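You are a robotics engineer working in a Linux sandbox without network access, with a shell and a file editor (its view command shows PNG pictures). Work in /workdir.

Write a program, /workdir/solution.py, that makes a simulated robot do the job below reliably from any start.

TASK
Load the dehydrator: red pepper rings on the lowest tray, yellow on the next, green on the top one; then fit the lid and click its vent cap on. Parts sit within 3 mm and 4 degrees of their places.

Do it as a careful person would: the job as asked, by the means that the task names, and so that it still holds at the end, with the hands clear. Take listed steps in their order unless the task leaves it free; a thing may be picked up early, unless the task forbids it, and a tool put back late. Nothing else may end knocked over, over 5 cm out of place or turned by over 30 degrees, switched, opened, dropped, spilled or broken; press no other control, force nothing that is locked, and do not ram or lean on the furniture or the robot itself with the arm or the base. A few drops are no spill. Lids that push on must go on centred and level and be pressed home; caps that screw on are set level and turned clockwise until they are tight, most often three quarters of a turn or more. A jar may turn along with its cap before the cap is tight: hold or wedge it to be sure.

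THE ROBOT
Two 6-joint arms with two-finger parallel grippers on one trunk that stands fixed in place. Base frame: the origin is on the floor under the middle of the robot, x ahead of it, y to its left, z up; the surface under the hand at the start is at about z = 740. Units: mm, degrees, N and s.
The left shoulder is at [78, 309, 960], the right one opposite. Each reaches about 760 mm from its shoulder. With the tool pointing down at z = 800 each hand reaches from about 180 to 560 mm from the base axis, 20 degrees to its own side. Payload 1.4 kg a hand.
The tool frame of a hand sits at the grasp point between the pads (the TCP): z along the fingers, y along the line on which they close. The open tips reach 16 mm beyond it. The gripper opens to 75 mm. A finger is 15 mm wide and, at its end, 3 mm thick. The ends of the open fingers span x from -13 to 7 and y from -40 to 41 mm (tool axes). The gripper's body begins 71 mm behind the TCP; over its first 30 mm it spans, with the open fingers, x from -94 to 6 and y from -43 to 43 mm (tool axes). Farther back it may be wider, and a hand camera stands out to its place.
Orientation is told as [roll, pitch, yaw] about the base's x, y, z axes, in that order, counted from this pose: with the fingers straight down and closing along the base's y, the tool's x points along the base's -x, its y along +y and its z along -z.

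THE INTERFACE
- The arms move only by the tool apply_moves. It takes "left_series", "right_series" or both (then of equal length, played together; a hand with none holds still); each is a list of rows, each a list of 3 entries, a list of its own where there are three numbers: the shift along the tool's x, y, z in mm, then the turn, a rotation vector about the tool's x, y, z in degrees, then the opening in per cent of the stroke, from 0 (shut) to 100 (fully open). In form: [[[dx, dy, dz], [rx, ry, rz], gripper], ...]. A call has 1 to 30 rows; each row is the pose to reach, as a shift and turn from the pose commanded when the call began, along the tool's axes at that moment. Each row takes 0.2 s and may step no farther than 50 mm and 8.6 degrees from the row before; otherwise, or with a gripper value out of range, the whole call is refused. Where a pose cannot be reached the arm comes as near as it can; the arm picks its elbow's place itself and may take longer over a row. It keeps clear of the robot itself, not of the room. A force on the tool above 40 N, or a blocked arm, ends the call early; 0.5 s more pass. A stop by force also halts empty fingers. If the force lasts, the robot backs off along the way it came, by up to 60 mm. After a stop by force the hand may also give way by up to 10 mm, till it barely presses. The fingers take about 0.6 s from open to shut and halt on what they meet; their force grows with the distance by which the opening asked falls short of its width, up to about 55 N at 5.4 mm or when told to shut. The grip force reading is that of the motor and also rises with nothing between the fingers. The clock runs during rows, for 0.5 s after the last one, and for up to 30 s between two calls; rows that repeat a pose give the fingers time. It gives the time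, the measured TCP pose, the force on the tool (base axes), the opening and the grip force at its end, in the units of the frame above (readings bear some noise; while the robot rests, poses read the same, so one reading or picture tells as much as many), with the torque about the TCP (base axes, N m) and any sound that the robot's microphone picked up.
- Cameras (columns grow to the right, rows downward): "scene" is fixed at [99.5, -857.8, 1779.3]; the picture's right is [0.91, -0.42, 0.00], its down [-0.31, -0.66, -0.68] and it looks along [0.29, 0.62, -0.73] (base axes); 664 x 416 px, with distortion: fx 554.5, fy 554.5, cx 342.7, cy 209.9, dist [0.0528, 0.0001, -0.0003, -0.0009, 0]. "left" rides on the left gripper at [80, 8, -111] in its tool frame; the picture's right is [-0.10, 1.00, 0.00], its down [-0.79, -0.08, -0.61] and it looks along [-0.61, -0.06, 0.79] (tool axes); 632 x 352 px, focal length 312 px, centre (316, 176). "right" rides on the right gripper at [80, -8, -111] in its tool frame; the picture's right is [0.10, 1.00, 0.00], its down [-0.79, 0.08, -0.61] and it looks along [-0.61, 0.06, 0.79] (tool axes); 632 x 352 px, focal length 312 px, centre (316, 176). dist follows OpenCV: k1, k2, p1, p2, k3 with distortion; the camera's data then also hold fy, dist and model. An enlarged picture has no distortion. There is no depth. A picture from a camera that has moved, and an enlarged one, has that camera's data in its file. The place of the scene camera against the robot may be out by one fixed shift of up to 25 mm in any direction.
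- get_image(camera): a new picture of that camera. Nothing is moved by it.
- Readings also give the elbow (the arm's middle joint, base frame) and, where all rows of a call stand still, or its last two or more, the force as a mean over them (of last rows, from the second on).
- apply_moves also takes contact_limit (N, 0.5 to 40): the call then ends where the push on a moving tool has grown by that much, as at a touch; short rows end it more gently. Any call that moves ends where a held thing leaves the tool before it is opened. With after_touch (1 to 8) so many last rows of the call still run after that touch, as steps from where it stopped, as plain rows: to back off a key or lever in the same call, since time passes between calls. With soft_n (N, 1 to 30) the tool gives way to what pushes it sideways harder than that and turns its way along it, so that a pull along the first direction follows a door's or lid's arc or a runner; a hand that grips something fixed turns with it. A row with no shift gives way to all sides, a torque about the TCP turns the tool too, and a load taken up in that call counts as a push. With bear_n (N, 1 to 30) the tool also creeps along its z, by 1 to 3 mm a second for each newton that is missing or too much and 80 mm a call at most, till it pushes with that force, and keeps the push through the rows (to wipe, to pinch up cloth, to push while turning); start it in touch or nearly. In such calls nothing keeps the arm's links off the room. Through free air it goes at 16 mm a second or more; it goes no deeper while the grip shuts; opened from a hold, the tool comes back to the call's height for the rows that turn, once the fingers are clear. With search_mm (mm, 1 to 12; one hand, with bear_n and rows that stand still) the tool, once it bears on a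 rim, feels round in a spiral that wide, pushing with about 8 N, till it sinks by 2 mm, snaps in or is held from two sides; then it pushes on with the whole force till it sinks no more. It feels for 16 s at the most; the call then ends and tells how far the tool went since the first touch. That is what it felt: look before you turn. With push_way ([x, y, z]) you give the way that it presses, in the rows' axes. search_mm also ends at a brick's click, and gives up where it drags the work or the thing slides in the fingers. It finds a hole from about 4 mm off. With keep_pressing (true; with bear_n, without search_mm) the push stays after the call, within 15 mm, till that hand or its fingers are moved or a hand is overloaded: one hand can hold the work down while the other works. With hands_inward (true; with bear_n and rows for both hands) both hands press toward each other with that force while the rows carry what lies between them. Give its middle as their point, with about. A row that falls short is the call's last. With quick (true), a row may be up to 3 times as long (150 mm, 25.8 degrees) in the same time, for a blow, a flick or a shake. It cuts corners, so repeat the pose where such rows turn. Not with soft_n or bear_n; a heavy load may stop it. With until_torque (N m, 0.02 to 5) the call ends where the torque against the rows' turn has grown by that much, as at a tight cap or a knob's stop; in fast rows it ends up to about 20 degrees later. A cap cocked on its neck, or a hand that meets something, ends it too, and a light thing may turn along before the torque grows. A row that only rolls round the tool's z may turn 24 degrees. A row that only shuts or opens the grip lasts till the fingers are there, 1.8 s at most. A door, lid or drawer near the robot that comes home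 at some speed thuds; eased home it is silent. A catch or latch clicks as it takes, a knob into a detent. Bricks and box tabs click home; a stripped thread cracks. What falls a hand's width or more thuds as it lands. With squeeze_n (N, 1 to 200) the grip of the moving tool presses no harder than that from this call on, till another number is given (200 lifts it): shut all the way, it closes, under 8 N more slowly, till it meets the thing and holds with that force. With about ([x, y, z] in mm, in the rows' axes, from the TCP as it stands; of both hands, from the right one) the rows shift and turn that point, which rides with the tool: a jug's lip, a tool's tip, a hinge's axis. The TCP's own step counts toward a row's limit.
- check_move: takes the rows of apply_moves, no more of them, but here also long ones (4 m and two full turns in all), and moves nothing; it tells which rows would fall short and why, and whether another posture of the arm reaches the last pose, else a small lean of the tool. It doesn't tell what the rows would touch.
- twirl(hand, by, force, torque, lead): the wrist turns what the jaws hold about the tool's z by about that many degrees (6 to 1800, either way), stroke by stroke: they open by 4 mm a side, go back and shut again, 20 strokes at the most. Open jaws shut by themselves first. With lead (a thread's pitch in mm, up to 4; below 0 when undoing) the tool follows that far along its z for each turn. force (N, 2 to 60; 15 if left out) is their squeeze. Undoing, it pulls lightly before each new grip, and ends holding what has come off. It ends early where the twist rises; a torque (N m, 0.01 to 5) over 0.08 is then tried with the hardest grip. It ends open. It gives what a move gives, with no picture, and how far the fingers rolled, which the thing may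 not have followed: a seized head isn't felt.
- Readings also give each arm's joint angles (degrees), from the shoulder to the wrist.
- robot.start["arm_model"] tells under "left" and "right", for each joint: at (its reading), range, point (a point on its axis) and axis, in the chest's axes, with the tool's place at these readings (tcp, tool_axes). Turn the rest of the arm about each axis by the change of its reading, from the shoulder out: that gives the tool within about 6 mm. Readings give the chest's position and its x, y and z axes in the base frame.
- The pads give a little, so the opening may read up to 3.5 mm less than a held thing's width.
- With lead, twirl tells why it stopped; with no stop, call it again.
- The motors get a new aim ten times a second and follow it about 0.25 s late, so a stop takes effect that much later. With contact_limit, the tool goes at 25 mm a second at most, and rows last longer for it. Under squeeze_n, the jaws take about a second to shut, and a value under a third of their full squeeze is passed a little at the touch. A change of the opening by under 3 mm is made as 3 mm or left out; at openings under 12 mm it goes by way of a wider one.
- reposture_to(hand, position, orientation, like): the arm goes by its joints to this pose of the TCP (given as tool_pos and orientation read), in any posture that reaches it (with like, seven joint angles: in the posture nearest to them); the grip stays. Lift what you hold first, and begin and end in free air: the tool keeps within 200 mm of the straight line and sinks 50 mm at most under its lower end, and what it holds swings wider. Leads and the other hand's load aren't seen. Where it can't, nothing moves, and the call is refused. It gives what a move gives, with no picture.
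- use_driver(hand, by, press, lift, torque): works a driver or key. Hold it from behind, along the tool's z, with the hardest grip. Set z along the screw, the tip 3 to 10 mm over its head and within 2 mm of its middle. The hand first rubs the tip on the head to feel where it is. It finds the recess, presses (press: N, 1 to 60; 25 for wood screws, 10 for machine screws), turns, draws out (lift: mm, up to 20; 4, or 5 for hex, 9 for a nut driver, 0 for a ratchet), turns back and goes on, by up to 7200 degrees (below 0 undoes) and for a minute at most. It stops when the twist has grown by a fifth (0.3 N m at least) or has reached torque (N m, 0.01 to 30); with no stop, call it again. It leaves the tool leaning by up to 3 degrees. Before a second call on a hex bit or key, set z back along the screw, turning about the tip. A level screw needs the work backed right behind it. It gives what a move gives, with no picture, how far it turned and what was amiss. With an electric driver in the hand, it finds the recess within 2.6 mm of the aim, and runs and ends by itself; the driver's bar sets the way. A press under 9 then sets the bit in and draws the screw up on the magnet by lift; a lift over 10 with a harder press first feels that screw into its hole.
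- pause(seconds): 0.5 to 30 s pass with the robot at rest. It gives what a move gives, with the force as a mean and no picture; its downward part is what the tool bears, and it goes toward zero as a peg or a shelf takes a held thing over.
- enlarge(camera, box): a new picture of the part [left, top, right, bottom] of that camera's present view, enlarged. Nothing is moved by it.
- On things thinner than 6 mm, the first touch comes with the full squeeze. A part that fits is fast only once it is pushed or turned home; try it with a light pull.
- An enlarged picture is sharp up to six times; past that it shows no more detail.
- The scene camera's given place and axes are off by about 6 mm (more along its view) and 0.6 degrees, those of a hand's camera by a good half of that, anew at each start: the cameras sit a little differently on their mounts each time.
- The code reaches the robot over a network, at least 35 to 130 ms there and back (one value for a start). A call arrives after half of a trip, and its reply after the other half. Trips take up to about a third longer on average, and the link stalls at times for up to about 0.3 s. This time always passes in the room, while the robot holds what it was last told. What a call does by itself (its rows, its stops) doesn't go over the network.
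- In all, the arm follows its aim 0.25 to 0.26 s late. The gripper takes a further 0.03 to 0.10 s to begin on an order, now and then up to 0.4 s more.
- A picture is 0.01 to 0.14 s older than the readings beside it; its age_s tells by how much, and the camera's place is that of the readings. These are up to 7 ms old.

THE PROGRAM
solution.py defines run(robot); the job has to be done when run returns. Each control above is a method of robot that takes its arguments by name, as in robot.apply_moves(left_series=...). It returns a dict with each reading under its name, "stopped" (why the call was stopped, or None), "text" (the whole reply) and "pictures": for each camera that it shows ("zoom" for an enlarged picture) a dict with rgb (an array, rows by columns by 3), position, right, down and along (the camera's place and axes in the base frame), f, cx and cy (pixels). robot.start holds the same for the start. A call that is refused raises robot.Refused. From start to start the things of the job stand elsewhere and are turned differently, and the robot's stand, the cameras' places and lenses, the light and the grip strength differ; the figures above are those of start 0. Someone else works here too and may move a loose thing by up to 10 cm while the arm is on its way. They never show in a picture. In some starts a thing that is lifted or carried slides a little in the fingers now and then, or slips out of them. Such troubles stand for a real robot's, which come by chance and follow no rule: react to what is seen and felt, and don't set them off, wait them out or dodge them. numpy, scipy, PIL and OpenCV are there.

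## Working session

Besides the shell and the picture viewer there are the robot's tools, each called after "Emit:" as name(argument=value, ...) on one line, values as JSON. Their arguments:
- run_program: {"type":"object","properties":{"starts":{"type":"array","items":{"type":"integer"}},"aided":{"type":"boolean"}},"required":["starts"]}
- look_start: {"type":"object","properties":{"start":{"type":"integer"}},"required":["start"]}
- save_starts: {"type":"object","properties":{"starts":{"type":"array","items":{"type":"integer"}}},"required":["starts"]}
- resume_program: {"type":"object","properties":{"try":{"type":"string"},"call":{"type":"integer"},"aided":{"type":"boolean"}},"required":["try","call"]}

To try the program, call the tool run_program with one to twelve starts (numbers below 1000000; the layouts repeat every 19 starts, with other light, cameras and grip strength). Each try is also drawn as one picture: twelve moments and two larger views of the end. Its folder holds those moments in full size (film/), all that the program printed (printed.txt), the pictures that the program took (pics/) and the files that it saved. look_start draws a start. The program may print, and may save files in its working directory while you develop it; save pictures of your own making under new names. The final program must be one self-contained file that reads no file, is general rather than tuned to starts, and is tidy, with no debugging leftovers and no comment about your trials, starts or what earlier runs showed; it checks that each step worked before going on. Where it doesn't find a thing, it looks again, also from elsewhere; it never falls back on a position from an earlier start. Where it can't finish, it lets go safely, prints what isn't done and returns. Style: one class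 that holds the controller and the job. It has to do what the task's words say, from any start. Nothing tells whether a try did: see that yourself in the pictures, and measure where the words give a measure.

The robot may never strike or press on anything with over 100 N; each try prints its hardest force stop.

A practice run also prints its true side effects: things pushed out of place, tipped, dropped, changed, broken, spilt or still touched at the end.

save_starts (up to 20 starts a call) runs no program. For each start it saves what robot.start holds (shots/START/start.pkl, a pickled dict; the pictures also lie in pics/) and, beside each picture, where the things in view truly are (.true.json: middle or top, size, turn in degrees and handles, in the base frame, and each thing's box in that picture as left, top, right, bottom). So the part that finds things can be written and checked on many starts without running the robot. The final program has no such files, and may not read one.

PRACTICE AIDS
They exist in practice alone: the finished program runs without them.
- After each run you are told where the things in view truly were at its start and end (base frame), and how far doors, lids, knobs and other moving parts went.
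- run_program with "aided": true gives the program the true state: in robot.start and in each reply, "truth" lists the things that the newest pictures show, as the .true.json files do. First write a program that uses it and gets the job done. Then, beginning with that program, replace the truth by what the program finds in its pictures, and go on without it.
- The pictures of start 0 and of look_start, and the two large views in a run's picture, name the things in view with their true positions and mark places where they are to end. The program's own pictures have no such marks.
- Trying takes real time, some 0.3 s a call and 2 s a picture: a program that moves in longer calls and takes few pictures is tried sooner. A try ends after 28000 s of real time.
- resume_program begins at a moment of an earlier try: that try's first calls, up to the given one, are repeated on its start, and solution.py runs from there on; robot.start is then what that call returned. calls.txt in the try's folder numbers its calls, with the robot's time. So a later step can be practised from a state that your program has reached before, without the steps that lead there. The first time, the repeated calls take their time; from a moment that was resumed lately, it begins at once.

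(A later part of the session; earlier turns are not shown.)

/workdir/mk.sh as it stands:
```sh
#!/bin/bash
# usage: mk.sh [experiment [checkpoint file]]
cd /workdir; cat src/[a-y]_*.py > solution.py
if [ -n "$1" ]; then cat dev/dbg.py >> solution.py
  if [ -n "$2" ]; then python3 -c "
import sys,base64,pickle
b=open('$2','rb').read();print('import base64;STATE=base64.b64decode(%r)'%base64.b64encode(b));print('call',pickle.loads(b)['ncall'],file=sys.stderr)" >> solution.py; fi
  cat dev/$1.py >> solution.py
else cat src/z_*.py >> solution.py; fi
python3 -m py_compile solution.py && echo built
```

```bash
cd /workdir; cat src/e_0plan.py src/e_cal.py src/e_cal2.py src/f_track.py
```

```text
    # ---------------------------------------------------------------- keeping clear

    @staticmethod
    def hand_balls(arm, opening):
        """Balls (x, y, z, radius) in the tool's frame that cover the hand, with room for its errors."""
        balls = [(88, arm.axis[1] / 38, -124, 21), (60, 0, -120, 21), (30, 0, -110, 22), (-44, 0, -130, 40), (-44, 0, -180, 45), (-44, 0, -235, 45)]
        balls += itertools.product(np.linspace(-98, 0, 6), np.linspace(-40, 40, 5), [-78], [17])
        for z in (16, 11, 5, -2, -10, -20, -32, -44, -56):
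            back, thick = (np.interp(-z, (-16, 10, 35, 68), sizes) for sizes in ((-6, -22, -48, -94), (3, 6, 15, 25)))
            widths = np.outer((-1, 1), (opening / 2, opening / 2 + thick)).ravel()
            balls += itertools.product(np.linspace(back, 6, 2 + int((6 - back) / 12)), widths, [z], [(16 - z) / 14])
        return np.array(balls, float)

    @staticmethod
    def held_balls(held):
        angle = np.linspace(0, 2 * np.pi, 36, endpoint=False)
        edge = np.c_[np.cos(angle), np.sin(angle), 0 * angle] * RADIUS[held.kind] - HEIGHT[held.kind] * UP
        return np.c_[held.pos + edge @ held.rot.T, 0 * angle]

    def clearance(self, arm, pos, rot, balls, skip=()):
        """For each tool pose, the least distance of the balls and the wrist from the table, the robot's body and the things."""
        q = self.inverse(arm, pos, rot)
        outward = (self.turn(2, q[:, 0]) @ self.turn(1, q[:, 1:4].sum(1)))[:, None, :, 0]
        motor = (pos - rot @ WRIST_TO_TCP)[:, None] + WRIST_MOTOR[:, :1] * outward
        points, radii = np.hstack([pos[:, None] + balls[:, :3] @ np.swapaxes(rot, 1, 2), motor]), np.r_[balls[:, 3], WRIST_MOTOR[:, 1]]
        least = np.minimum(points[..., 2] - TABLE_Z, np.maximum(points[..., 0] - PLATFORM_X, points[..., 2] - PLATFORM_Z) - 10)
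        least = np.minimum(least, self.gap(abs(points), self.left.axis) - SHOULDER_RADIUS)
        low, high = points.min((0, 1)) - 80, points.max((0, 1)) + 80
        for thing in self.things:
            if any(thing is other for other in skip) or self.gap(np.clip(thing.pos, low, high), thing.pos) > RADIUS[thing.kind]:
                continue
            local = (points - thing.pos) @ thing.rot
            radius = np.hypot(local[..., 0], local[..., 1])
            for inner, outer, top in SOLIDS.get(thing.kind, [(0, RADIUS[thing.kind], 0)]):
                outer += STACK_ROOM * (outer > 50 and any(thing is part for part in self.stack[1:]))
                aside, above = np.maximum(inner - radius, radius - outer), local[..., 2] - top
                least = np.minimum(least, np.where((aside > 0) & (above > 0), np.hypot(aside, above), np.maximum(aside, above)))
        if self.board is not None:
            edges = self.board - np.roll(self.board, 1, axis=0)
            outward = edges[:, ::-1] * (1, -1) / np.linalg.norm(edges, axis=1, keepdims=True)
            aside = (points[..., :2] @ outward.T - (self.board * outward).sum(1)).max(-1)
            least = np.minimum(least, np.where(radii > 10, np.maximum(aside, points[..., 2] - BOARD_Z), np.inf))
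        if self.stack:
            least = np.minimum(least, self.card_distance(points))
        return (least - radii).min(1)

    def card_distance(self, points):
        """The instruction card leans back behind the base."""
        before = 0.92 * (self.card_foot - points[..., 0]) + 0.39 * (points[..., 2] - TABLE_Z)
        return np.maximum(before, abs(points[..., 1] - self.base.pos[1]) - CARD_HALF_WIDTH)

    def hidden(self, arm, pos, rot, point):
        """For each tool pose, whether the stack stands between the hand's camera and a point beside it."""
        if not self.stack or self.gap(point, self.base.pos) < RADIUS['base']:
            return np.zeros(pos.shape[:-1], bool)
        line = np.linspace(point, pos + rot @ arm.camera.mount, 30)
        return ((self.gap(line, self.base.pos) < RADIUS['base'] + 8) & (line[..., 2] < self.stack[-1].pos[2] + 8)).any(0)

    def travel(self, arm, goal):
        """Goes to true joint angles over everything on the way, no higher than it must."""
        start, balls = self.angles(arm), self.hand_balls(arm, max(arm.grip, arm.opening))
        if arm.held:
            balls = np.vstack([balls, self.held_balls(arm.held)])
        pos, rot = self.forward(arm, np.array([start, goal]))
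        first, last = np.minimum(self.clearance(arm, pos, rot, balls) - 4, TRAVEL_ROOM)
        wanted, least, path = np.interp(range(40), (0, 7, 32, 39), (first, TRAVEL_ROOM, TRAVEL_ROOM, last)), np.inf, []
        for height in np.arange(pos[:, 2].min(), 1060, 15):
            lifted = [q if at[2] >= height else self.reach(arm, np.r_[at[:2], height], axes) for q, at, axes in zip((start, goal), pos, rot)]
            lack = np.maximum(wanted - self.clearance(arm, *self.forward(arm, np.linspace(*lifted, 40)), balls), 0)
            if lack.max() + lack.mean() < least - 1:
                least, path = lack.max() + lack.mean(), [q for q, end in zip(lifted, (start, goal)) if abs(q - end).max() > 0.3 * DEG]
            if least < 1:
                break
        return self.follow(arm, path + [goal], pace=0.7 if arm.held else 1.0)

    def hover(self, arm, pos, rot):
        return self.travel(arm, self.reach(arm, pos + HOVER * UP, rot))

    def viewpoint(self, arm, target, distance, turn=0, tilt=0, side=0):
        """Safe joint angles for a picture of the target, as near as may be to the view asked for (in degrees)."""
        more, farther, around = np.array(list(itertools.product(
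            np.arange(-32, 52, 4), (0, -40, 40, -80, 80, 140, 200), (0, -30, 30, -60, 60, -90, 90)))).T
        rot = self.tool_axes(self.heading(target - arm.axis) + (turn + around) * DEG, (tilt + more) * DEG) @ self.turn(0, side * DEG)
        sight = arm.camera.axes @ (0, -0.233, 0.972)
        pos = target - np.einsum('nij,nj->ni', rot, arm.camera.mount + np.outer(distance + farther, sight))
        q = self.inverse(arm, pos, rot)
        cost = abs(more) + abs(farther) / 8 + 60 * (around != 0) + abs(around) / 3 + 200 * self.hidden(arm, pos, rot, target)
        good = self.reachable(arm, q) & (pos[:, 2] > 860) & (pos[:, 0] > 185) & (self.gap(pos, arm.axis) > 150)
        if good.any():
            good[good] = self.clearance(arm, pos[good], rot[good], self.hand_balls(arm, STROKE)) > 35
        return q[np.argmin(np.where(good, cost, np.inf))] if good.any() else None

    def park(self, arm):
        side = np.sign(arm.axis[1])
        self.travel(arm, self.inverse(arm, arm.axis + (260, 150 * side, 960), self.tool_axes(0.5 * side, 0.0)))

    def use(self, arm):
        """Gets the other arm out of the way if it isn't."""
        other = self.right if arm is self.left else self.left
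        if abs(self.pose(other)[0][1]) < 400:
            self.park(other)

    def look_at(self, arm, target, distance, *angles, rest=False):
        q = self.viewpoint(arm, target, distance, *angles)
        if q is None:
            return None
        self.use(arm)
        self.travel(arm, q)
        if rest:
            self.read(self.robot.pause(seconds=1))
        return self.look(arm)

    # ---------------------------------------------------------------- calibration

    def find_fingertips(self, views):
        """Pixels of the open fingers' front corners, from pictures with different backgrounds."""
        view, tips = views[0], []
        brightest = np.sort([v.grey for v in views], axis=0)[-2:].mean(0)
        for side, part in zip((-1, 1), self.gripper_parts(STROKE, 0.0)[1::3]):
            tip = self.project(view, view.tcp + view.tool @ (FINGERTIP * (1, side, 1)))
            shape = np.ones((4 * 37, 4 * 41), 'f4')
            corners = self.project(view, view.tcp + part @ view.tool.T) - tip + (20.5, 12.5)
            cv2.fillConvexPoly(shape, cv2.convexHull(np.round(4 * corners - 0.5).astype('i4')), 0)
            left, top = np.round(tip - (60, 52)).astype(int)
            region = brightest[top:top + 117, left:left + 121]
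            region = np.minimum(region, np.percentile(region, 3) + 60)
            score = cv2.matchTemplate(cv2.resize(region, None, fx=4, fy=4), shape, cv2.TM_CCOEFF_NORMED)
            row, column, best = next(self.peaks(score, 1, 1))
            if best < 0.8:
                return None
            tips.append((left + 20 + column / 4, top + 12 + row / 4))
        return np.array(tips)

    def adjust(self, arm, views):
        """Fits the arm's errors to its views of the base and of its fingertips; returns the worst miss.

        The right arm is also shifted so that it sees the base where the left one does."""
        def misses(errors):
            for view in views:
                self.place_camera(view, errors)
            places = np.array([view.pos + view.rot @ view.target for view in views])
            middle = np.r_[places[:, :2].mean(0), TABLE_Z + HEIGHT['base']]
            leans = np.array([view.rot[:2] @ view.normal for view in views])
            tips = views[0].tcp + (FINGERTIP * [(1, -1, 1), (1, 1, 1)]) @ views[0].tool.T
            tips = np.zeros(4) if seen_tips is None else (self.project(views[0], tips) - seen_tips).ravel()
            shift = arm.shift + (self.base.pos - middle) * (arm is self.right)
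            return np.r_[(places - middle).ravel(), leans.ravel() / (0.2 * DEG), tips / 0.4, errors / ERROR_SPREAD, shift / 5]

        seen_tips = self.find_fingertips(views)
        result = least_squares(misses, arm.errors, x_scale=ERROR_SPREAD)
        shift = 5 * result.fun[-3:] * (1, 1, 0)
        arm.errors, arm.axis, arm.shift, arm.calibrated = result.x, arm.axis - arm.shift + shift, shift, True
        for view in views:
            self.place_camera(view)
        return abs(result.fun[:3 * len(views)]).max()

    def search_base(self):
        for patch in sorted(PATCHES[:9], key=lambda patch: self.gap(patch, self.left.axis + (420, 0, 0))):
            view = self.look_at(self.left, patch + 50 * UP, 380)
            base = view and self.find_base(view, patch + 50 * UP, 220)
            if base:
                return base
        raise Trouble('the base was not found')

    def calibrate(self, arm):
        """Looks at the base from many sides to learn where the hand and its camera truly are."""
        views, target = [], self.base.pos
        for aim in CALIBRATION_VIEWS[arm.name]:
            view = self.look_at(arm, target, *aim)
            base = view and self.find_base(view, target, 150)
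            if base:
                view.target, view.normal = (base.pos - view.pos) @ view.rot, base.rot[:, 2] @ view.rot
                views.append(view)
        if len(views) < 5:
            return False
        rim = self.outlines['base'][:120, :3] * 0.985
        colour = np.vstack([self.sample(view.rgb, self.project(view, view.pos + view.rot @ view.target + rim)) for view in views])
        colour = colour[(colour.max(1) < 245) & (colour.min(1) > 60)].mean(0)
        arm.white = (arm.white * colour.mean() / colour).astype('f4')
        worst = self.adjust(arm, views)
        if arm is self.left:
            self.base.pos, self.base.rot = np.mean([view.pos + view.rot @ view.target for view in views], 0), np.eye(3)
        return worst < 6

    # ---------------------------------------------------------------- keeping track of things

    def inside_board(self, point):
        """How far inside the cutting board's outline the point is (below 0: outside)."""
        return -1e3 if self.board is None else cv2.pointPolygonTest(self.board, (float(point[0]), float(point[1])), True)

    def inside_table(self, point):
        return min(*(point[:2] - self.table[0]), *(self.table[1] - point[:2]))

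    def floor(self, point):
        return BOARD_Z if self.inside_board(point) > 0 else TABLE_Z

    def floor_map(self, views, images, centre, half):
        """A plan of what the images show on a level, each place taken from the nearest views."""
        total = count = 0
        for view, image in zip(views, images):
            plan, seen, cells = self.plan_view(self.hiding(view, self.stack), image, centre, half, 4)
            weight = seen * (400 / np.linalg.norm(cells - view.pos, axis=2)) ** 6
            total, count = total + weight * plan, count + weight
        return total / (count + 1e-6), cells

    def map_table(self, views):
        """Finds the board, which is the largest patch of light wood, the table's edges and the card's foot."""
        tints = [self.tints(view.rgb) for view in views]
        light, cells = self.floor_map(views, [tint.board * (1 - tint.pepper) for tint in tints], np.array([450, 0, BOARD_Z]), 450)
        _, patches, sizes, _ = cv2.connectedComponentsWithStats(cv2.morphologyEx((light > 0.5).astype('u1'), cv2.MORPH_OPEN, np.ones((5, 5))))
        if len(sizes) > 1 and sizes[1:, 4].max() > 1000:
            self.board = cv2.boxPoints(cv2.minAreaRect(cells[patches == 1 + sizes[1:, 4].argmax(), :2].astype('f4')))
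        grey, cells = self.floor_map(views, [tint.grey - 0.45 for tint in tints], np.r_[self.base.pos[:2], TABLE_Z], 700)
        xs, ys, wood = cells[0, :, 0], cells[:, 0, 1], grey < 0
        self.table = np.array([line[share > 0.35 * share.max()][[0, -1]] for line, share in ((xs, wood.mean(0)), (ys, wood.mean(1)))]).T
        covered = ((grey > 0)[abs(ys - self.base.pos[1]) < 112].mean(0) > 0.6) & (xs > self.base.pos[0] + RADIUS['base'] + 10)
        self.card_foot = xs[covered.argmax()] - 5

    def hiding(self, view, things):
        """A copy of the view in which what these things cover counts as not in sight."""
        free, circle = view.free.copy(), self.turn(2, np.arange(0, 360, 12) * DEG)[:, :, 0]
        for thing in things:
            edges = np.vstack([(RADIUS[thing.kind] + 1) * circle - depth * UP for depth in (0, HEIGHT[thing.kind])])
            corners = np.clip(self.project(view, thing.pos + edges @ thing.rot.T), -9999, 9999)
            cv2.fillConvexPoly(free, cv2.convexHull(corners.astype('i4')), 0)
        return Record(**{**vars(view), 'free': free})

    def loose(self, *kinds):
        return [thing for thing in self.things if thing.kind in kinds and not thing.placed]

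    def forget(self, thing):
        self.things = [other for other in self.things if other is not thing]

    def note(self, view, centre, half, kinds=LOOSE, nearest_wins=False):
        """Brings the list of loose things up to date with a picture; returns those that it shows."""
        shown = []
        for found in self.discover(self.hiding(view, self.stack), np.r_[centre[:2], (TABLE_Z + BOARD_Z) / 2], half, kinds):
            found.placed, found.range = False, np.linalg.norm(found.pos - view.pos) ** 2 / (view.pos - found.pos)[2] / found.shown
            alike = COLOURS if found.kind in COLOURS else ('tray', 'lid') if found.kind != 'cap' else ('cap',)
            known = min(self.loose(*alike), key=lambda thing: self.gap(thing.pos, found.pos), default=None)
            if known is None or self.gap(known.pos, found.pos) > 1.4 * RADIUS[found.kind]:
                known = found
                self.things.append(found)
            elif found.kind == 'lid' != known.kind or nearest_wins and found.range > known.range:
                continue
            vars(known).update(vars(found))
            shown.append(known)
        return shown

    def nearer_arm(self, point):
        return self.left if point[1] > 100 else self.right

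    def survey(self):
        """Looks over the whole table for the board and the loose things."""
        views = [self.look_at(self.nearer_arm(patch), patch, 360) for patch in PATCHES[::-1]]
        self.map_table([view for view in views if view])
        for view, patch in zip(views, PATCHES[::-1]):
            if view:
                self.note(view, patch, 250, nearest_wins=True)
        for kind in LOOSE:
            self.search(kind, COUNT[kind])

    def search(self, kind, count):
        """Looks from ever new sides, first at the stack and near it, till so many loose things of the kind are known."""
        for turn in (35, -35) if len(self.stack) > 1 else ():
            if len(self.loose(kind)) < count:
                self.note_top(self.overview(300, turn), COLOURS if kind in COLOURS else [kind])
        for turn, patch in itertools.product((30, -30, 5), sorted(PATCHES, key=lambda patch: self.gap(patch, self.base.pos))):
            view = len(self.loose(kind)) < count and self.look_at(self.nearer_arm(patch), patch, 330, turn)
            if view:
                self.note(view, patch, 250)
        return len(self.loose(kind)) >= count

    def inspect(self, arm, thing):
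        """Looks closely at a loose thing and its neighbours; forgets it if it is seen to be no longer there."""
        missed = False
        for turn, distance in ((0, 150), (25, 260)):
            view = self.look_at(arm, thing.pos, distance + 2 * RADIUS[thing.kind], turn)
            if view and (self.refit(view, thing) if self.is_on_top(thing) else
                         any(thing is other for other in self.note(view, thing.pos, 140))):
                return True
            missed |= bool(view)
        if missed:
            self.forget(thing)
        return not missed
```

```bash
cd /workdir; cat src/g_grip.py src/h_stack.py
```

```text
    # ---------------------------------------------------------------- choosing grips

    def grips(self, kind):
        """Tool poses in a thing's own frame, by heading and tilt."""
        heading, tilt = np.meshgrid(np.arange(0, 2 * np.pi - 0.01, GRIPS[kind].step), TILTS, indexing='ij')
        back = -9 * np.sin(tilt)
        height = -GRIPS[kind].depth + 16 * np.cos(tilt) + 6 * abs(np.sin(tilt))
        return np.stack([back * np.cos(heading), back * np.sin(heading), height], -1), self.tool_axes(heading, tilt)

    def pose_costs(self, arm, pos, rot, opening, skip, least_room=1.5):
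        """How awkward tool poses are, for the arm and among the things; infinite where they are impossible."""
        q = self.inverse(arm, pos, rot)
        cost = (0.015 * abs(q[..., 5]) + 0.03 * abs(q[..., 4]) + 0.1 * np.maximum(40 * DEG - q[..., 2], 0)) / DEG
        cost += (np.arccos(np.clip(-rot[..., 2, 2], -1, 1)) / (25 * DEG)) ** 2
        for at, axes in arm.failures:
            cost += 4 * (self.gap(pos, at) < 30) * ((rot * axes).sum((-1, -2)) > 1 + 2 * np.cos(25 * DEG))
        good = self.reachable(arm, q) & (q[..., 2] > LEAST_BEND) & self.reachable(arm, self.inverse(arm, pos + 15 * UP, rot))
        if good.any():
            room = self.clearance(arm, pos[good] + 4 * UP, rot[good], self.hand_balls(arm, opening), skip)
            cost[good] += np.where(room > least_room, 0.6 * np.maximum(7 - room, 0), np.inf)
        return np.where(good, cost, np.inf)

    def grip_costs(self, arm, thing, at=None):
        """The cost of each grip for taking the thing, or for setting it down at a pose."""
        (pos, rot), pose, small = self.grips(thing.kind), at or thing, RADIUS[thing.kind] < 50
        pos, rot = pose.pos + pos @ pose.rot.T, pose.rot @ rot
        cost = self.pose_costs(arm, pos, rot, WIDTH[thing.kind] + 10 if at else GRIPS[thing.kind].opening, [thing] if at or small else [])
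        if thing.kind in COLOURS:
            cost += np.resize([0, 1.2, 1.6, 1.2, 1.6, 1.2], len(cost))[:, None]
        return np.where(small & self.hidden(arm, pos + 15 * UP, rot, pose.pos), np.inf, cost)

    def best_grip(self, arm, thing, target=None):
        """The cheapest grip that also lets the hand set the thing down at the target, as (cost, pos, rot)."""
        cost = self.grip_costs(arm, thing)
        if target:
            alike = round(SYMMETRY[thing.kind] / GRIPS[thing.kind].step)
            placing = self.grip_costs(arm, thing, target) + np.maximum(abs(TILTS) - GRIPS[thing.kind].most_tilt, 0) / DEG
            cost += np.resize(placing.reshape(-1, alike, len(TILTS)).min(0), cost.shape)
        best = np.unravel_index(cost.argmin(), cost.shape)
        pos, rot = self.grips(thing.kind)
        return Record(cost=cost[best], pos=pos[best], rot=rot[best])

    def handiest(self, arm, target):
        """The target, turned as the held thing's shape allows and the arm likes best; None if it is out of reach."""
        turned = target.rot @ self.turn(2, np.arange(0, 2 * np.pi - 0.01, SYMMETRY[target.kind]))
        rot = turned @ arm.held.rot.T
        cost = self.pose_costs(arm, target.pos - rot @ arm.held.pos, rot, arm.opening + 4, [], -2.0)
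        return Record(kind=target.kind, pos=target.pos, rot=turned[cost.argmin()]) if cost.min() < np.inf else None

    def free_spots(self, kind, near, ignore=None):
        """Flat and clear places on the table that the left arm reaches well, the best first."""
        radius, spots = RADIUS[kind], []
        others = [other for other in self.things if other is not ignore]
        for spot in np.array(list(itertools.product(range(260, 540, 15), range(-210, 720, 15))), float):
            room = min(self.gap(spot, other.pos) - RADIUS[other.kind] - radius - 50 * (other is self.base) for other in others)
            inside, reach = self.inside_board(spot), self.gap(spot, self.left.axis)
            flat = not -radius - 28 < inside < 22 + radius / 5 and self.inside_table(spot) > 40 + radius / 3
            if room > 12 and flat and 300 < reach < 560 and spot[0] > PLATFORM_X + 45 + radius:
                cost = abs(reach - 430) / 60 + self.gap(spot, near) / 200 + max(40 - room, 0) / 10 + max(330 - spot[0], 0) / 30
                spots.append((cost, np.r_[spot, self.floor(spot) + HEIGHT[kind]]))
        return [Record(kind=kind, pos=spot, rot=self.turn(2, self.heading(spot - self.left.axis)))
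                for _, spot in sorted(spots, key=lambda spot: spot[0])]

    def cost_there(self, arm, thing, there):
        """The cost of taking the thing if it lay at another pose."""
        things, self.things = self.things, [there if other is thing else other for other in self.things]
        cost, self.things = self.best_grip(arm, there).cost, things
        return cost

    def plan_relay(self, arm, thing):
        """A grip, and a spot on the table from which the left arm takes the thing with ease."""
        taking, (pos, rot), tried, plans = self.grip_costs(arm, thing), self.grips(thing.kind), [], []
        for there in self.free_spots(thing.kind, thing.pos, thing) if taking.min() < np.inf else ():
            if self.gap(there.pos, arm.axis) > 620 or any(self.gap(there.pos, other) < 40 for other in tried):
                continue
            tried.append(there.pos)
            cost = taking + self.grip_costs(arm, thing, there).min(0)
            best = np.unravel_index(cost.argmin(), cost.shape)
            total = cost[best] + self.cost_there(self.left, thing, there)
            if total < np.inf:
                plans.append(Record(arm=arm, cost=total, pos=pos[best], rot=rot[best], target=there))
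            if len(tried) > 25 or len(plans) > 3:
                break
        return min(plans, key=lambda plan: plan.cost, default=None)

    def slide(self, thing, way, length):
        """The points of a slide that bends round the base; None if the thing would meet another, the board's edge or the card."""
        along, radius = np.linspace(0, length, 1 + length // 20), RADIUS[thing.kind]
        points = thing.pos + np.outer(along, way)
        least = np.minimum(self.gap(thing.pos, self.base.pos) + along / 4, RADIUS['base'] + radius + 20)
        points += (points - self.base.pos) * (1, 1, 0) * np.maximum(least / self.gap(points, self.base.pos) - 1, 0)[:, None]
        rooms = [self.gap(points, other.pos) - RADIUS[other.kind] for other in self.things if other is not thing and not other.placed]
        rooms += [self.card_foot - points[:, 0], np.array([self.inside_table(point) - 50 + radius for point in points])]
        if self.floor(thing.pos) == TABLE_Z:
            rooms.append(np.array([-self.inside_board(point) for point in points]))
        clear = all(room.min() > min(room[0] - 2, radius + 8) for room in rooms)
        return points if clear and self.gap(points[1:], points[:-1]).max() < 30 else None

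    def strokes(self, thing):
        """Slides that make the thing easier to take, or at least bring it nearer, as (cost, points), the best first."""
        strokes = []
        for way, length in itertools.product(self.turn(2, np.arange(60, 301, 20) * DEG)[:, :, 0], (50, 80, 120, 160)):
            points = self.slide(thing, way, length)
            if points is not None:
                there = Record(kind=thing.kind, pos=points[-1], rot=thing.rot)
                gain = self.gap(thing.pos, self.left.axis) - self.gap(there.pos, self.left.axis)
                cost = min(*(self.cost_there(arm, thing, there) for arm in self.arms), 25 - gain / 10 if gain > 20 else np.inf)
                strokes.append((cost + length / 40, points))
        return sorted(strokes, key=lambda stroke: stroke[0])

    def plan_drag(self, arm, thing):
        """A stroke of the shut fingers' tips that draws the thing to where a hand can take it."""
        out, depth, _ = DRAGS[thing.kind]
        toward, tilt, roll = np.array(list(itertools.product(range(-90, 91, 9), range(5, 56, 5), range(-110, 111, 11)))).T * DEG
        rot = self.tool_axes(self.heading(thing.pos - arm.axis) + toward, tilt) @ self.turn(2, toward - roll)
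        tip = FINGERTIP[2] * rot[..., 2] - np.outer(FINGERTIP[0] * abs(rot[:, 2, 0]) - depth, UP)
        blind, best = self.hidden(arm, thing.pos - tip + 20 * UP, rot, thing.pos), Record(cost=np.inf)
        first = 0 if out else self.pose_costs(arm, thing.pos - tip + 4 * UP, rot, 0.0, [thing], 3.0)
        for after, points in self.strokes(thing) if np.isfinite(first).any() else ():
            way = (points[-1] - points[0]) / self.gap(points[-1], points[0])
            cost = after + first / 2 + 4 * blind + 4 * np.maximum(-rot[..., 2] @ way, 0)
            stations = [(points[-1] + 15 * way, [thing]), (points[len(points) // 2], [thing])] + [(points[0], [])] * bool(out)
            for point, skip in stations:
                hopeful = cost < best.cost
                cost[hopeful] += self.pose_costs(arm, point + out * way - tip[hopeful] + 4 * UP, rot[hopeful], 0.0, skip, 3.0) / 2
            if cost.min() < best.cost:
                index = cost.argmin()
                best = Record(arm=arm, cost=cost[index], start=out * way - tip[index], rot=rot[index], path=points - points[0], blind=blind[index])
        return best if best.cost < np.inf else None

    # ---------------------------------------------------------------- the dehydrator

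    def refit(self, view, thing, reach=6, spread=(4, 4 * DEG), turns=(0.0,)):
        """Corrects the pose of a thing from the picture; tells whether it is there."""
        found = self.locate(view, thing, reach, spread, turns)
        if found.match < 0.85 * LEAST_MATCH[thing.kind] or found.shown < 0.1:
            return False
        if thing.kind in COLOURS and found.match < 0.65 and self.ring_colour(view, found) is None:
            return False
        thing.pos, thing.rot, thing.match = found.pos, found.rot, found.match
        if thing.kind == 'tray':
            self.turn_to_spokes(view, thing)
        return True

    def is_on_top(self, thing):
        top = self.stack[-1]
        return self.gap(thing.pos, top.pos) < 100 and thing.pos[2] - top.pos[2] > (15 if RADIUS[thing.kind] > 50 else -22) and thing is not top

    def on_top(self):
        return list(filter(self.is_on_top, self.things))

    def has_room(self, found):
        """Whether a thing can be where it seems to be: not in a known one, nor, if it is a ring, in the tray's hub."""
        top = self.stack[-1]
        if found.kind in COLOURS and top.kind == 'tray' and found.pos[2] < top.pos[2] - 8:
            return self.gap(found.pos, top.pos) > 38 and all(self.gap(found.pos, thing.pos) > 45 for thing in self.on_top())
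        return all(self.gap(found.pos, thing.pos) > 20 for thing in self.on_top() if RADIUS[thing.kind] == RADIUS[found.kind])

    def note_top(self, view, kinds):
        """Adds those things to the list that the picture shows on top of the stack."""
        for found in self.discover(view, self.stack[-1].pos - FOOT_DEPTH[kinds[0]] * UP, 90, kinds) if view else ():
            if self.is_on_top(found) and self.has_room(found):
                self.things.append(Record(**vars(found), placed=False, range=0.0))

    def shift_stack(self, shift):
        for thing in [thing for thing in self.things if thing.placed or self.is_on_top(thing)]:
            thing.pos = thing.pos + shift

    def refit_stack(self, view):
        """Moves the idea of the dehydrator to where this picture shows its top; returns that shift.

        The lid's edge alone, with its tube hidden by the cap, tells neither its height nor its lean."""
        top = Record(**vars(self.stack[-1]))
        covers = self.on_top() + ([self.carried(view.arm)] if view.arm.held else [])
        spread = (0.1, 0.03 * DEG) if top.kind == 'lid' and covers else (4, 4 * DEG)
        if not any(self.refit(self.hiding(view, covers), top, reach, spread) for reach in (6, 12)):
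            return None
        shift = top.pos - self.stack[-1].pos
        self.shift_stack(shift)
        return shift

    def turn_base(self):
        """Finds the base's turn by its label: first with both hands, then with the left one facing it."""
        def sight(arm, front, aside):
            label = self.base.pos + self.turn(2, front) @ (RADIUS['base'] - 25, 0, -20)
            turn = np.clip(self.wrap(front + np.pi - self.heading(label - arm.axis)) / DEG, -60, 60)
            view, top = self.look_at(arm, label, 260, turn + aside, 30), Record(**vars(self.stack[-1]))
            if view:
                self.refit(view, top)
            return view and (view, self.base.pos + top.pos - self.stack[-1].pos)

        sights = [sight(arm, self.heading(arm.axis - self.base.pos), 0) for arm in self.arms[::-1]]
        front = self.front_of_base(filter(None, sights))
        sights = [sight(self.left, front, aside) for aside in (-15, 15)]
        closer = self.front_of_base(filter(None, sights))
        self.base.rot = self.turn(2, closer if abs(self.wrap(closer - front)) < 6 * DEG else front)

    def overview(self, distance=250, turn=0):
        return self.look_at(self.left, self.stack[-1].pos - (12, 0, 10), distance, turn, -4)

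    def find_stack(self):
        """Looks at the dehydrator from above, and follows it if it was moved; returns the picture."""
        for distance, turn in ((250, 0), (360, 0), (360, 30)):
            top, view = self.stack[-1], self.overview(distance, turn)
            if view and self.refit_stack(view) is not None:
                return view
            for middle in self.circle_votes(view, top.kind, top.pos, 130, 0.2) if view else ():
                moved = Record(kind=top.kind, pos=middle, rot=top.rot)
                if self.refit(view, moved) and abs(moved.pos[2] - top.pos[2]) < 8:
                    self.shift_stack(moved.pos - top.pos)
                    self.turn_base()
                    self.gauge = None
                    return self.find_stack()
        raise Trouble('the dehydrator was not found again')

    def place_on_top(self, kind):
        return Record(kind=kind, pos=self.stack[-1].pos + RISE[kind] * UP, rot=self.base.rot)

    def check_part(self, kind):
        """Looks whether a tray, the lid or the cap has come to lie on the stack, and adds it if it sits in its place."""
        if sum(thing.kind == kind for thing in self.things) < COUNT[kind]:
            self.note_top(self.overview(320), [kind])
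        place, part = self.place_on_top(kind), next(filter(self.is_on_top, self.loose(kind)), None)
        if part is None:
            self.find_stack()
            return False
        view = self.overview(290)
        if not (view and self.refit(self.look(self.left, part.pos, 40) if kind == 'cap' else view, part)):
            self.forget(part)
        elif self.is_seated(part, place) and (self.snapped or kind != 'cap'):
            self.shift_stack((part.pos - place.pos) * (1, 1, 0))
            part.pos, part.rot, part.placed = self.place_on_top(kind).pos, self.level(part.rot), True
            self.stack.append(part)
        return part.placed

    def is_seated(self, part, place):
        return self.gap(part.pos, place.pos) < 8 and abs(part.pos[2] - place.pos[2]) + RADIUS[part.kind] / 2 * self.lean(part.rot) < 3.4

    def measure_drift(self):
        """Finds how far the play of the parts has let the top of the stack wander off the base's axis.

        All these pictures are taken from one pose, reached the same way, so the arm's errors cancel."""
        arm, rise, places = self.left, (self.stack[-1].pos - self.base.pos)[2], []
        self.gauge = self.gauge or Record(q=self.viewpoint(arm, self.base.pos + (-12, 0, 100), 240, 0, -4), foot=None)
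        self.use(arm)
        for _ in range(2):
            top = Record(**vars(self.stack[-1]))
            self.travel(arm, self.gauge.q + 2 * DEG)
            self.follow(arm, [self.gauge.q], pace=0.3)
            view = self.look(arm, top.pos, RADIUS[top.kind] + 12)
            if self.refit(self.hiding(view, self.on_top()), top):
                places.append(top.pos)
        self.drift = np.zeros(3)
        if places:
            middle = np.mean(places, 0)
            if self.gauge.foot is None or self.gap(middle, self.gauge.foot) > PLAY * len(self.stack):
                self.gauge.foot = middle - rise * UP
            self.drift = (self.along_sight(view, middle, self.gauge.foot[2] + rise) - self.gauge.foot) * (1, 1, 0)

    def ring_places(self, colour):
        middle = self.stack[-1].pos - self.drift / 2 + (HEIGHT[colour] - GRID_DEPTH) * UP
        spokes = (self.base.rot @ self.turn(2, np.arange(45, 360, 90) * DEG))[:, :, 0]
        return [Record(kind=colour, pos=middle + RING_PLACE * spoke, rot=self.base.rot) for spoke in spokes]

    def offset(self, ring, place):
        """How far a ring is off its place, as a share of what the job allows."""
        turn = self.wrap(self.heading((place.rot.T @ ring.rot)[:, 0]), SYMMETRY[ring.kind])
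        return max(self.gap(ring.pos, place.pos) / MOST_SHIFT, abs(turn) / MOST_TURN)

    def in_place(self, ring, place):
        """Measures a ring and the top tray from close by, and tells whether the ring lies well enough."""
        view = self.look_at(self.left, ring.pos, 190, 0, -12, rest=True)
        shift = view and self.refit_stack(view)
        if shift is None:
            return False
        place.pos = place.pos + shift
        ring.pos, ring.rot = np.r_[ring.pos[:2], place.pos[2]], self.level(ring.rot)
        seen = self.refit(self.look(self.left, ring.pos, 34), ring, 3, (0.02, 0.02 * DEG), np.arange(-6, 7, 3) * DEG)
        return seen and self.offset(ring, place) < (0.8 if ring.placed else 0.6)

    def check_rings(self, colour):
        """Looks which rings lie on the top tray, and returns the places that still lack theirs."""
        def on_tray():
            return [thing for thing in self.on_top() if thing.kind in COLOURS]

        view, turns = self.find_stack(), np.arange(-8, 9, 4) * DEG
        unseen = [ring for ring in on_tray() if not (self.refit(view, ring, 4, (0.2, 0.5 * DEG), turns) and ring.match > 0.5)]
        for ring in unseen:
            self.forget(ring)
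        self.note_top(view, COLOURS)
        self.things += [ring for ring in unseen if ring.placed and self.has_room(ring)]
        rings = on_tray()
        for ring in rings:
            place = min(self.ring_places(colour), key=lambda place: self.gap(place.pos, ring.pos))
            if not ring.placed or self.offset(ring, place) > 1.2 or len(rings) == COUNT[colour]:
                ring.placed = ring.kind == colour and self.offset(ring, place) < 2.5 and self.in_place(ring, place)
        return [place for place in self.ring_places(colour) if not any(ring.placed and self.gap(ring.pos, place.pos) < 9 for ring in rings)]
```

```bash
cd /workdir; cat src/i_hand.py src/j_job.py src/z_run.py
```

```text
    # ---------------------------------------------------------------- taking and putting

    def has_hold(self, arm):
        return abs(arm.opening - WIDTH[arm.held.kind]) < 9

    def carried(self, arm):
        pos, rot = self.pose(arm)
        return Record(kind=arm.held.kind, pos=pos + rot @ arm.held.pos, rot=rot @ arm.held.rot)

    def hold(self, arm, thing):
        pos, rot = self.pose(arm)
        arm.held = Record(kind=thing.kind, pos=(thing.pos - pos) @ rot, rot=rot.T @ thing.rot)

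    @staticmethod
    def is_edge_on(view, thing):
        """Whether the camera is too low to tell the thing's place."""
        return (view.pos - thing.pos) @ thing.rot[:, 2] < 18

    def refit_held(self, arm, view):
        """Measures how the thing sits in the fingers, in which it may have slid or swung; tells whether it is there."""
        if not self.has_hold(arm):
            return False
        thing, small = self.carried(arm), RADIUS[arm.held.kind] < 50
        if self.is_edge_on(view, thing):
            return True
        turns = np.arange(-15, 16, 5) * DEG if small else (0.0,)
        fits = [thing] if self.refit(view, thing, 6, (5, 6 * DEG), turns) else []
        if not fits or thing.match < 0.58:
            slides = np.array(list(itertools.product(np.arange(-10, 11, 1.5), [0], np.arange(-3, 12, 1.5), range(-36, 37, 6 if small else 2))))
            slid = self.best_pose(view, self.carried(arm), slides[:, :3] @ view.tool.T, np.outer(slides[:, 3] * DEG, view.tool[:, 1]))
            fits += [slid] if self.refit(view, slid, 3, (5, 6 * DEG), turns) else []
        if fits:
            self.hold(arm, max(fits, key=lambda fit: fit.match))
        return bool(fits)

    def sight(self, arm, thing):
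        """Corrects the pose of a loose thing under the hand; tells whether it is there."""
        view = self.look(arm)
        if self.is_edge_on(view, thing) or self.refit(view, thing):
            return True
        for found in self.discover(view, thing.pos - HEIGHT[thing.kind] * UP, 35, [thing.kind])[:1]:
            thing.pos = found.pos
        return self.refit(view, thing, 12, (8, 6 * DEG), np.arange(-8, 9, 8) * DEG)

    def give_up(self, arm, pos, rot):
        """Backs off from a tool pose that did not work, so that another one is chosen next."""
        arm.failures.append((pos, rot))
        self.rise(arm)

    def take(self, arm, thing, grip):
        """Grips a thing and lifts it; tells whether the hand has it."""
        def above(height):
            return thing.pos + thing.rot @ grip.pos + height * UP, thing.rot @ grip.rot

        rule = GRIPS[thing.kind]
        self.use(arm)
        arm.grip = rule.opening
        self.hover(arm, *above(0))
        for height in (15, 0):
            if not (self.sight(arm, thing) and self.arrive(arm, *above(height))):
                self.give_up(arm, *above(0))
                return False
        self.settle(arm, *above(0), (0.4, 0.4, 0.7, 15, 15, 15), tries=4)
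        self.set_grip(arm, 0, squeeze_n=rule.squeeze)
        self.hold(arm, thing)
        if not self.has_hold(arm):
            arm.failures.append(above(0))
        self.forget(thing)
        self.rise(arm)
        if self.refit_held(arm, self.look(arm)):
            return True
        self.set_aside(arm)
        return False

    def tool_for(self, arm, target, height):
        """The tool pose that holds the thing so high over the target."""
        rot = target.rot @ arm.held.rot.T
        return target.pos + height * UP - rot @ arm.held.pos, rot

    def let_go(self, arm):
        """Opens the fingers and draws them off upward; the thing is loose again."""
        thing, arm.held = self.carried(arm), None
        thing.placed, thing.range = False, 0.0
        self.set_grip(arm, arm.opening + 12)
        self.things.append(thing)
        self.rise(arm)
        return thing

    def carry_to(self, arm, target):
        """Brings the held thing over the target; tells whether it is still held."""
        self.hover(arm, *self.tool_for(arm, target, 0))
        return self.refit_held(arm, self.look(arm))

    def set_down(self, arm, spot):
        """Sets the held thing on a spot of the table; tells whether it got there."""
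        spot = self.handiest(arm, spot)
        if spot is None:
            return False
        self.carry_to(arm, spot)
        if self.has_hold(arm):
            self.move_to(arm, *self.tool_for(arm, spot, 8))
            self.move_to(arm, *self.tool_for(arm, spot, -2), learning=0)
        if self.has_hold(arm):
            self.let_go(arm)
        return arm.held is None

    def set_aside(self, arm):
        """Empties the hand: sets down what it holds on a free spot, or looks for what it has lost."""
        kind, here = arm.held.kind, self.pose(arm)[0]
        for spot in self.free_spots(kind, here):
            if not self.has_hold(arm) or self.set_down(arm, spot):
                break
        if arm.held and self.has_hold(arm):
            raise Trouble(f'there is no room to set down the {kind}')
        if arm.held:
            arm.held, here = None, np.r_[self.pose(arm)[0][:2], BOARD_Z]
            self.set_grip(arm, STROKE)
            view = self.look_at(arm, here, 360)
            if view:
                self.note(view, here, 250)
                self.note_top(view, COLOURS if kind in COLOURS else [kind])

    def guide(self, arm, target, height):
        """Brings a ring or the cap to that height over its place by pictures of both; tells whether it got there."""
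        weights = (1.5, 1.5, 0.4, 40, 40, 30) if target.kind == 'cap' else (1, 1, 0.5, 8, 8, 55)
        for more in (9, 0, 0, 0, 0):
            shift = self.refit_stack(self.look(arm))
            if shift is None or not self.refit_held(arm, self.look(arm, self.carried(arm).pos, 34)):
                return False
            target.pos = target.pos + shift
            pose = self.tool_for(arm, target, height + more)
            if self.pose(arm)[0][2] > pose[0][2] + 5:
                self.move_to(arm, *pose)
            elif not self.settle(arm, *pose, weights, arm.held.pos, 3) and not more:
                break
        return self.has_hold(arm)

    def click_on(self, arm, target):
        """Slides the cap over the lid's tube and presses it down, harder each time, till it is heard to snap."""
        self.snapped = False
        for _ in range(4):
            if not self.guide(arm, target, ENGAGE['cap'] + 4):
                return False
            self.ease(arm, target, 5)
            if not self.refit_held(arm, self.look(arm, self.carried(arm).pos, 34)):
                return False
            if self.carried(arm).pos[2] - target.pos[2] < ENGAGE['cap'] - 3.5:
                self.ease(arm, target, 0)
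                for force in PRESS_FORCES:
                    if not self.snapped:
                        self.read(self.robot.apply_moves(**{arm.name + '_series': [[[0, 0, 0], [0, 0, 0], 0]] * 10},
                                                         bear_n=force, push_way=(-UP @ self.pose(arm)[1]).tolist()))
                self.relax(arm)
            if self.snapped:
                return True
            self.ease(arm, target, ENGAGE['cap'] + 12)
        return False

    def seat(self, arm, target):
        """Lowers a tray or the lid till its foot drops into the rim, trying the likeliest places in turn.

        Where it stays on the rim, it leans toward the right place."""
        places = np.array([(x, y, 0) for x in np.arange(-8, 8.1, 0.5) for y in np.arange(-8, 8.1, 0.5)])
        odds = -0.5 * (places ** 2).sum(1) / 2.2 ** 2
        for _ in range(12):
            there = Record(pos=target.pos + places[odds.argmax()], rot=target.rot)
            pose = self.tool_for(arm, there, ENGAGE[target.kind] + 3.5)
            self.move_to(arm, *pose)
            self.settle(arm, *pose, (1.5, 1.5, 0.4, 70, 70, 20), arm.held.pos)
            tried = self.carried(arm).pos - target.pos
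            self.ease(arm, target, -2)
            if not self.refit_held(arm, self.look(arm)):
                return False
            thing = self.carried(arm)
            if self.is_seated(thing, target):
                return True
            odds += np.tanh((places - tried)[:, :2] @ thing.rot[:2, 2] / (2 * DEG)) - 3 * np.exp(-(self.gap(places, tried) / 1.6) ** 2)
            self.ease(arm, target, ENGAGE[target.kind] + 4)
        return False

    def nudge(self, arm, shift):
        """Shifts the top of the stack within its play: the fingers shut on it about the place where it should be."""
        top = self.stack[-1]
        offsets, rots = self.grips(top.kind)
        offsets, rots = offsets @ top.rot.T + shift + (GRIPS[top.kind].depth - NUDGE_DEPTH) * UP, top.rot @ rots
        askew = abs(np.cross(rots[..., 1], shift / np.linalg.norm(shift))[..., 2])
        cost = self.pose_costs(arm, top.pos + offsets - 6 * UP, rots, GRIPS[top.kind].opening, []) + 12 * askew
        best = np.unravel_index(cost.argmin(), cost.shape)
        if cost[best] == np.inf:
            return
        offset, rot, arm.grip = offsets[best], rots[best], GRIPS[top.kind].opening
        self.hover(arm, top.pos + offset, rot)
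        for height in (12, 0, 0, 0, 0):
            if self.refit_stack(self.look(arm)) is None:
                break
            goal = top.pos + offset + height * UP
            if self.pose(arm)[0][2] > goal[2] + 6:
                self.move_to(arm, goal, rot)
            elif not self.settle(arm, goal, rot, (1.8, 1.8, 0.45, 10, 10, 10), tries=3) and not height:
                self.set_grip(arm, 0, squeeze_n=RING_GRIP.squeeze)
                self.set_grip(arm, GRIPS[top.kind].opening)
                break
        self.rise(arm)

    def drag(self, thing, plan):
        """Draws a thing over the table with the tips of the shut fingers, and looks where it has got to."""
        arm, press = plan.arm, DRAGS[thing.kind][2] * UP
        self.use(arm)
        arm.grip = 0.0
        self.hover(arm, thing.pos + plan.start, plan.rot)
        for height in (26, 4):
            if not ((plan.blind or self.sight(arm, thing)) and self.arrive(arm, thing.pos + plan.start + height * UP, plan.rot)):
                self.give_up(arm, thing.pos + plan.start, plan.rot)
                return
        self.settle(arm, thing.pos + plan.start + 4 * UP, plan.rot, (0.25, 0.25, 0.3, 5, 5, 5), tries=3)
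        path, last = thing.pos + plan.start + plan.path, plan.path[-1] - plan.path[-2]
        for point in (*path, path[-1] + 0.7 * last, path[-1] + 0.2 * last):
            self.move_to(arm, point - press, plan.rot, learning=0)
        thing.pos = thing.pos + plan.path[-1]
        self.rise(arm)
        arm.grip = STROKE
        self.inspect(arm, thing)

    # ---------------------------------------------------------------- the job

    def prepare(self):
        """Calibrates both arms and finds all things."""
        for arm in self.arms:
            self.relax(arm)
        self.base = self.search_base()
        self.base.placed = True
        self.things = [self.base]
        for arm in self.arms:
            if not self.calibrate(arm) and not self.calibrate(arm):
                raise Trouble(f'the {arm.name} arm could not be calibrated')
        self.stack, self.card_foot = [self.base], self.base.pos[0] + 170
        self.survey()
        self.turn_base()

    def relay(self, thing):
        """Brings a thing into the left arm's easy reach, or nearer to it; tells whether there was a way."""
        for planner in (self.plan_relay, self.plan_drag)[:1 + (thing.kind in DRAGS)]:
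            plan = min(filter(None, (planner(arm, thing) for arm in self.arms)), key=lambda plan: plan.cost, default=None)
            if plan is None:
                continue
            plan = self.inspect(plan.arm, thing) and planner(plan.arm, thing)
            if plan and planner == self.plan_drag:
                self.drag(thing, plan)
            elif plan and self.take(plan.arm, thing, plan) and not self.set_down(plan.arm, plan.target):
                self.set_aside(plan.arm)
            if plan is not None:
                return True
        return False

    def choose(self, things, targets):
        """The handiest grip by which the left arm can bring one of the things to one of the targets."""
        choices = [Record(thing=thing, target=target, **vars(self.best_grip(self.left, thing, target)))
                   for thing, target in itertools.product(things, targets)]
        return min(choices, key=lambda choice: choice.cost)

    def fetch(self, kind, targets):
        """Takes a thing of the kind into the left hand, relaying it if need be, and carries it over a target.

        Returns that target, or None if a step failed; the hand is then empty."""
        arm = self.left
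        for handy in HANDY + 3 * np.arange(6):
            if not self.search(kind, 1):
                raise Trouble(f'a {NAMES[kind]} was not found')
            things = list(filter(self.is_on_top, self.loose(kind))) or self.loose(kind)
            choice = self.choose(things, targets)
            if choice.cost < handy or not any(map(self.relay, sorted(things, key=lambda thing: self.gap(thing.pos, arm.axis)))):
                break
        else:
            return None
        on_top = self.is_on_top(choice.thing)
        if not (on_top or self.inspect(arm, choice.thing)):
            return None
        choice = self.choose([choice.thing], targets)
        if choice.cost == np.inf or not (on_top or kind in COLOURS or self.rehearse(choice)) or not self.take(arm, choice.thing, choice):
            return None
        target = self.handiest(arm, choice.target)
        if target and self.carry_to(arm, target):
            return target
        self.set_aside(arm)
        return None

    def rehearse(self, choice):
        """Measures the dehydrator from just over the pose in which the hand will fit a part that hides it."""
        arm, target = self.left, choice.target
        arm.held = Record(kind=target.kind, pos=-choice.pos @ choice.rot, rot=choice.rot.T)
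        target, arm.grip = self.handiest(arm, target), STROKE
        pose, arm.held = self.tool_for(arm, target, 15), None
        self.hover(arm, *pose)
        if self.refit_stack(self.look(arm)) is not None:
            self.move_to(arm, *pose)
        shift = self.refit_stack(self.look(arm))
        self.rise(arm)
        choice.target.pos = self.place_on_top(target.kind).pos
        return shift is not None

    def centre_top(self, most):
        """Nudges the top of the stack onto the base's axis if it is farther off than that; tells whether it was."""
        self.measure_drift()
        was_off = np.linalg.norm(self.drift) > most
        for _ in range(3):
            if np.linalg.norm(self.drift) > most:
                self.nudge(self.left, -self.drift)
                self.measure_drift()
        return was_off

    def add_part(self, kind):
        """Fits a tray, the lid or the cap onto the stack."""
        fit = self.click_on if kind == 'cap' else self.seat
        for _ in range(10):
            if self.check_part(kind):
                self.centre_top(MOST_DRIFT)
                return
            self.clear_base()
            if self.gauge is None:
                self.measure_drift()
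            target = self.fetch(kind, [self.place_on_top(kind)])
            if target and fit(self.left, target):
                self.let_go(self.left)
            elif target:
                self.set_aside(self.left)
        raise Trouble(f'the {NAMES[kind]} could not be fitted')

    def lay_rings(self, colour):
        """Lays four rings of the colour on the top tray, and again where one is off its place."""
        for _ in range(20):
            empty = self.check_rings(colour)
            if not empty:
                return
            target = self.fetch(colour, empty)
            if target and self.guide(self.left, target, 3):
                self.let_go(self.left)
            elif target:
                self.set_aside(self.left)
        raise Trouble(f'the {colour} rings could not all be laid')

    def add_rings(self, colour):
        self.lay_rings(colour)
        if self.centre_top(1.5 * MOST_DRIFT):
            self.lay_rings(colour)

    def clear_base(self):
        """Moves the rings that have strayed onto the stack, and the small things that the full stack would put out of reach."""
        tall = Record(kind='tray', pos=self.base.pos + (3 * RISE['tray'] + 5) * UP, rot=np.eye(3), placed=True)
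        for _ in range(8):
            strays = list(filter(self.is_on_top, self.loose(*COLOURS)))
            beside = [thing for thing in self.loose(*COLOURS, 'cap') if 100 < self.gap(thing.pos, tall.pos) < 320]
            self.things, self.stack = self.things + [tall], self.stack + [tall]
            cut_off = [thing for thing in beside if min(self.best_grip(arm, thing).cost for arm in self.arms) > EASY]
            self.forget(self.stack.pop())
            if not any(map(self.relay, strays + cut_off)):
                return

    def work(self):
        """Does the steps in their order; where one fails, lets go and tells what is left."""
        steps = [('find the parts', self.prepare)]
        for colour in COLOURS:
            steps += [(f'fit the tray for the {colour} rings', partial(self.add_part, 'tray')),
                      (f'lay the {colour} rings', partial(self.add_rings, colour))]
        steps += [('fit the lid', partial(self.add_part, 'lid')), ('click the vent cap on', partial(self.add_part, 'cap'))]
        try:
            while steps:
                steps[0][1]()
                del steps[0]
        except (Trouble, self.robot.Refused) as trouble:
            print(f'Stopped: {trouble}. Not done: ' + '; '.join(name for name, _ in steps) + '.')
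        for arm in self.arms:
            self.withdraw(arm)

    def withdraw(self, arm):
        """Sets down what the hand still holds and takes it out of the way."""
        try:
            if arm.held:
                self.set_aside(arm)
            self.park(arm)
        except (Trouble, self.robot.Refused) as trouble:
            print(f'The {arm.name} hand could not be cleared: {trouble}.')


def run(robot):
    DehydratorJob(robot).work()
```

```bash
cd /workdir; ./mk.sh; cp solution.py dev/sol_042.py; wc solution.py; cat dev/ev.py; ls runs | tail -5; ls runs/041 | head; ls runs/041/* | head -40
```

```text
built
 1694 12031 98462 solution.py
# ev.py RUN [v]: last true errors against the base; with v: changes of things on the stack
import pickle,glob,sys,numpy as np
for R in sorted(glob.glob(f'/workdir/runs/{sys.argv[1]}*')):
    last={};base=None;big=[]
    for f in sorted(glob.glob(R+'/v*.pkl')):
        d=pickle.load(open(f,'rb'))
        for t in d['truth'] or []:
            if 'base' in t['name']: base=t
        if base is None: continue
        a=np.radians(base['yaw']);M=np.array([[np.cos(a),-np.sin(a)],[np.sin(a),np.cos(a)]])
        for t in d['truth'] or []:
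            c=np.array(t['centre']);p=(c-base['centre'])[:2]@M;n=t['name'].split()[0] if 'ring' in t['name'] else t['name'].split()[-1]
            if np.hypot(*p)>90 or c[2]<790 or n=='base': continue
            if 'ring' in t['name']:
                z=dict(red=807,yellow=834,green=861)[n];k=(n,*np.sign(p).astype(int).tolist());e=p-38.9*np.sign(p);y=(t['yaw']-base['yaw']+45)%90-45
                if abs(c[2]-z)>1.5 and (k not in last or last[k][3]==0): continue
            else:
                k=(n,int(round((c[2]-812)/27)) if n=='tray' else 0);e=p;y=(t['yaw']-base['yaw']+5)%10-5 if n=='tray' else 0;z=812+27*k[1] if n=='tray' else dict(lid=895,cap=912)[n]
                if abs(c[2]-z)>1.5 and not (k in last and abs(c[2]-z)<14 and not d['arm'].held): continue
            s=(round(np.hypot(*e),1),y,c[2]-z,any(x.placed and np.linalg.norm(x.pos[:2]-d['stack'][0].pos[:2]-M@p)<9 and x.kind==n for x in d['things']),t['tilt'])
            if k in last and last[k][3] and (abs(s[0]-last[k][0])>1.4 or abs(s[1]-last[k][1])>1 or s[2]!=last[k][2]): big.append(f"   {f[-8:-4]} {d['tag']} {k} {last[k][0]}mm {last[k][1]:.0f}d -> {s[0]}mm {s[1]:.0f}d z{s[2]:.0f} tilt{s[4]}")
            last[k]=s
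    w=lambda n:[v for k,v in last.items() if k[0]==n]
    print(R[-11:],' '.join('%s[%d] %.1f/%.0f'%(n,len(w(n)),max(v[0] for v in w(n)),max(abs(v[1]) for v in w(n))) for n in ('tray','red','yellow','green','lid','cap') if w(n)))
    if 'v' in sys.argv: print('\n'.join(big[:int(sys.argv[3])]))
041_start67
041_start68
041_start70
041_start73
041_start74ls: cannot access 'runs/041': No such file or directory
ls: cannot access 'runs/041/*': No such file or directory
```

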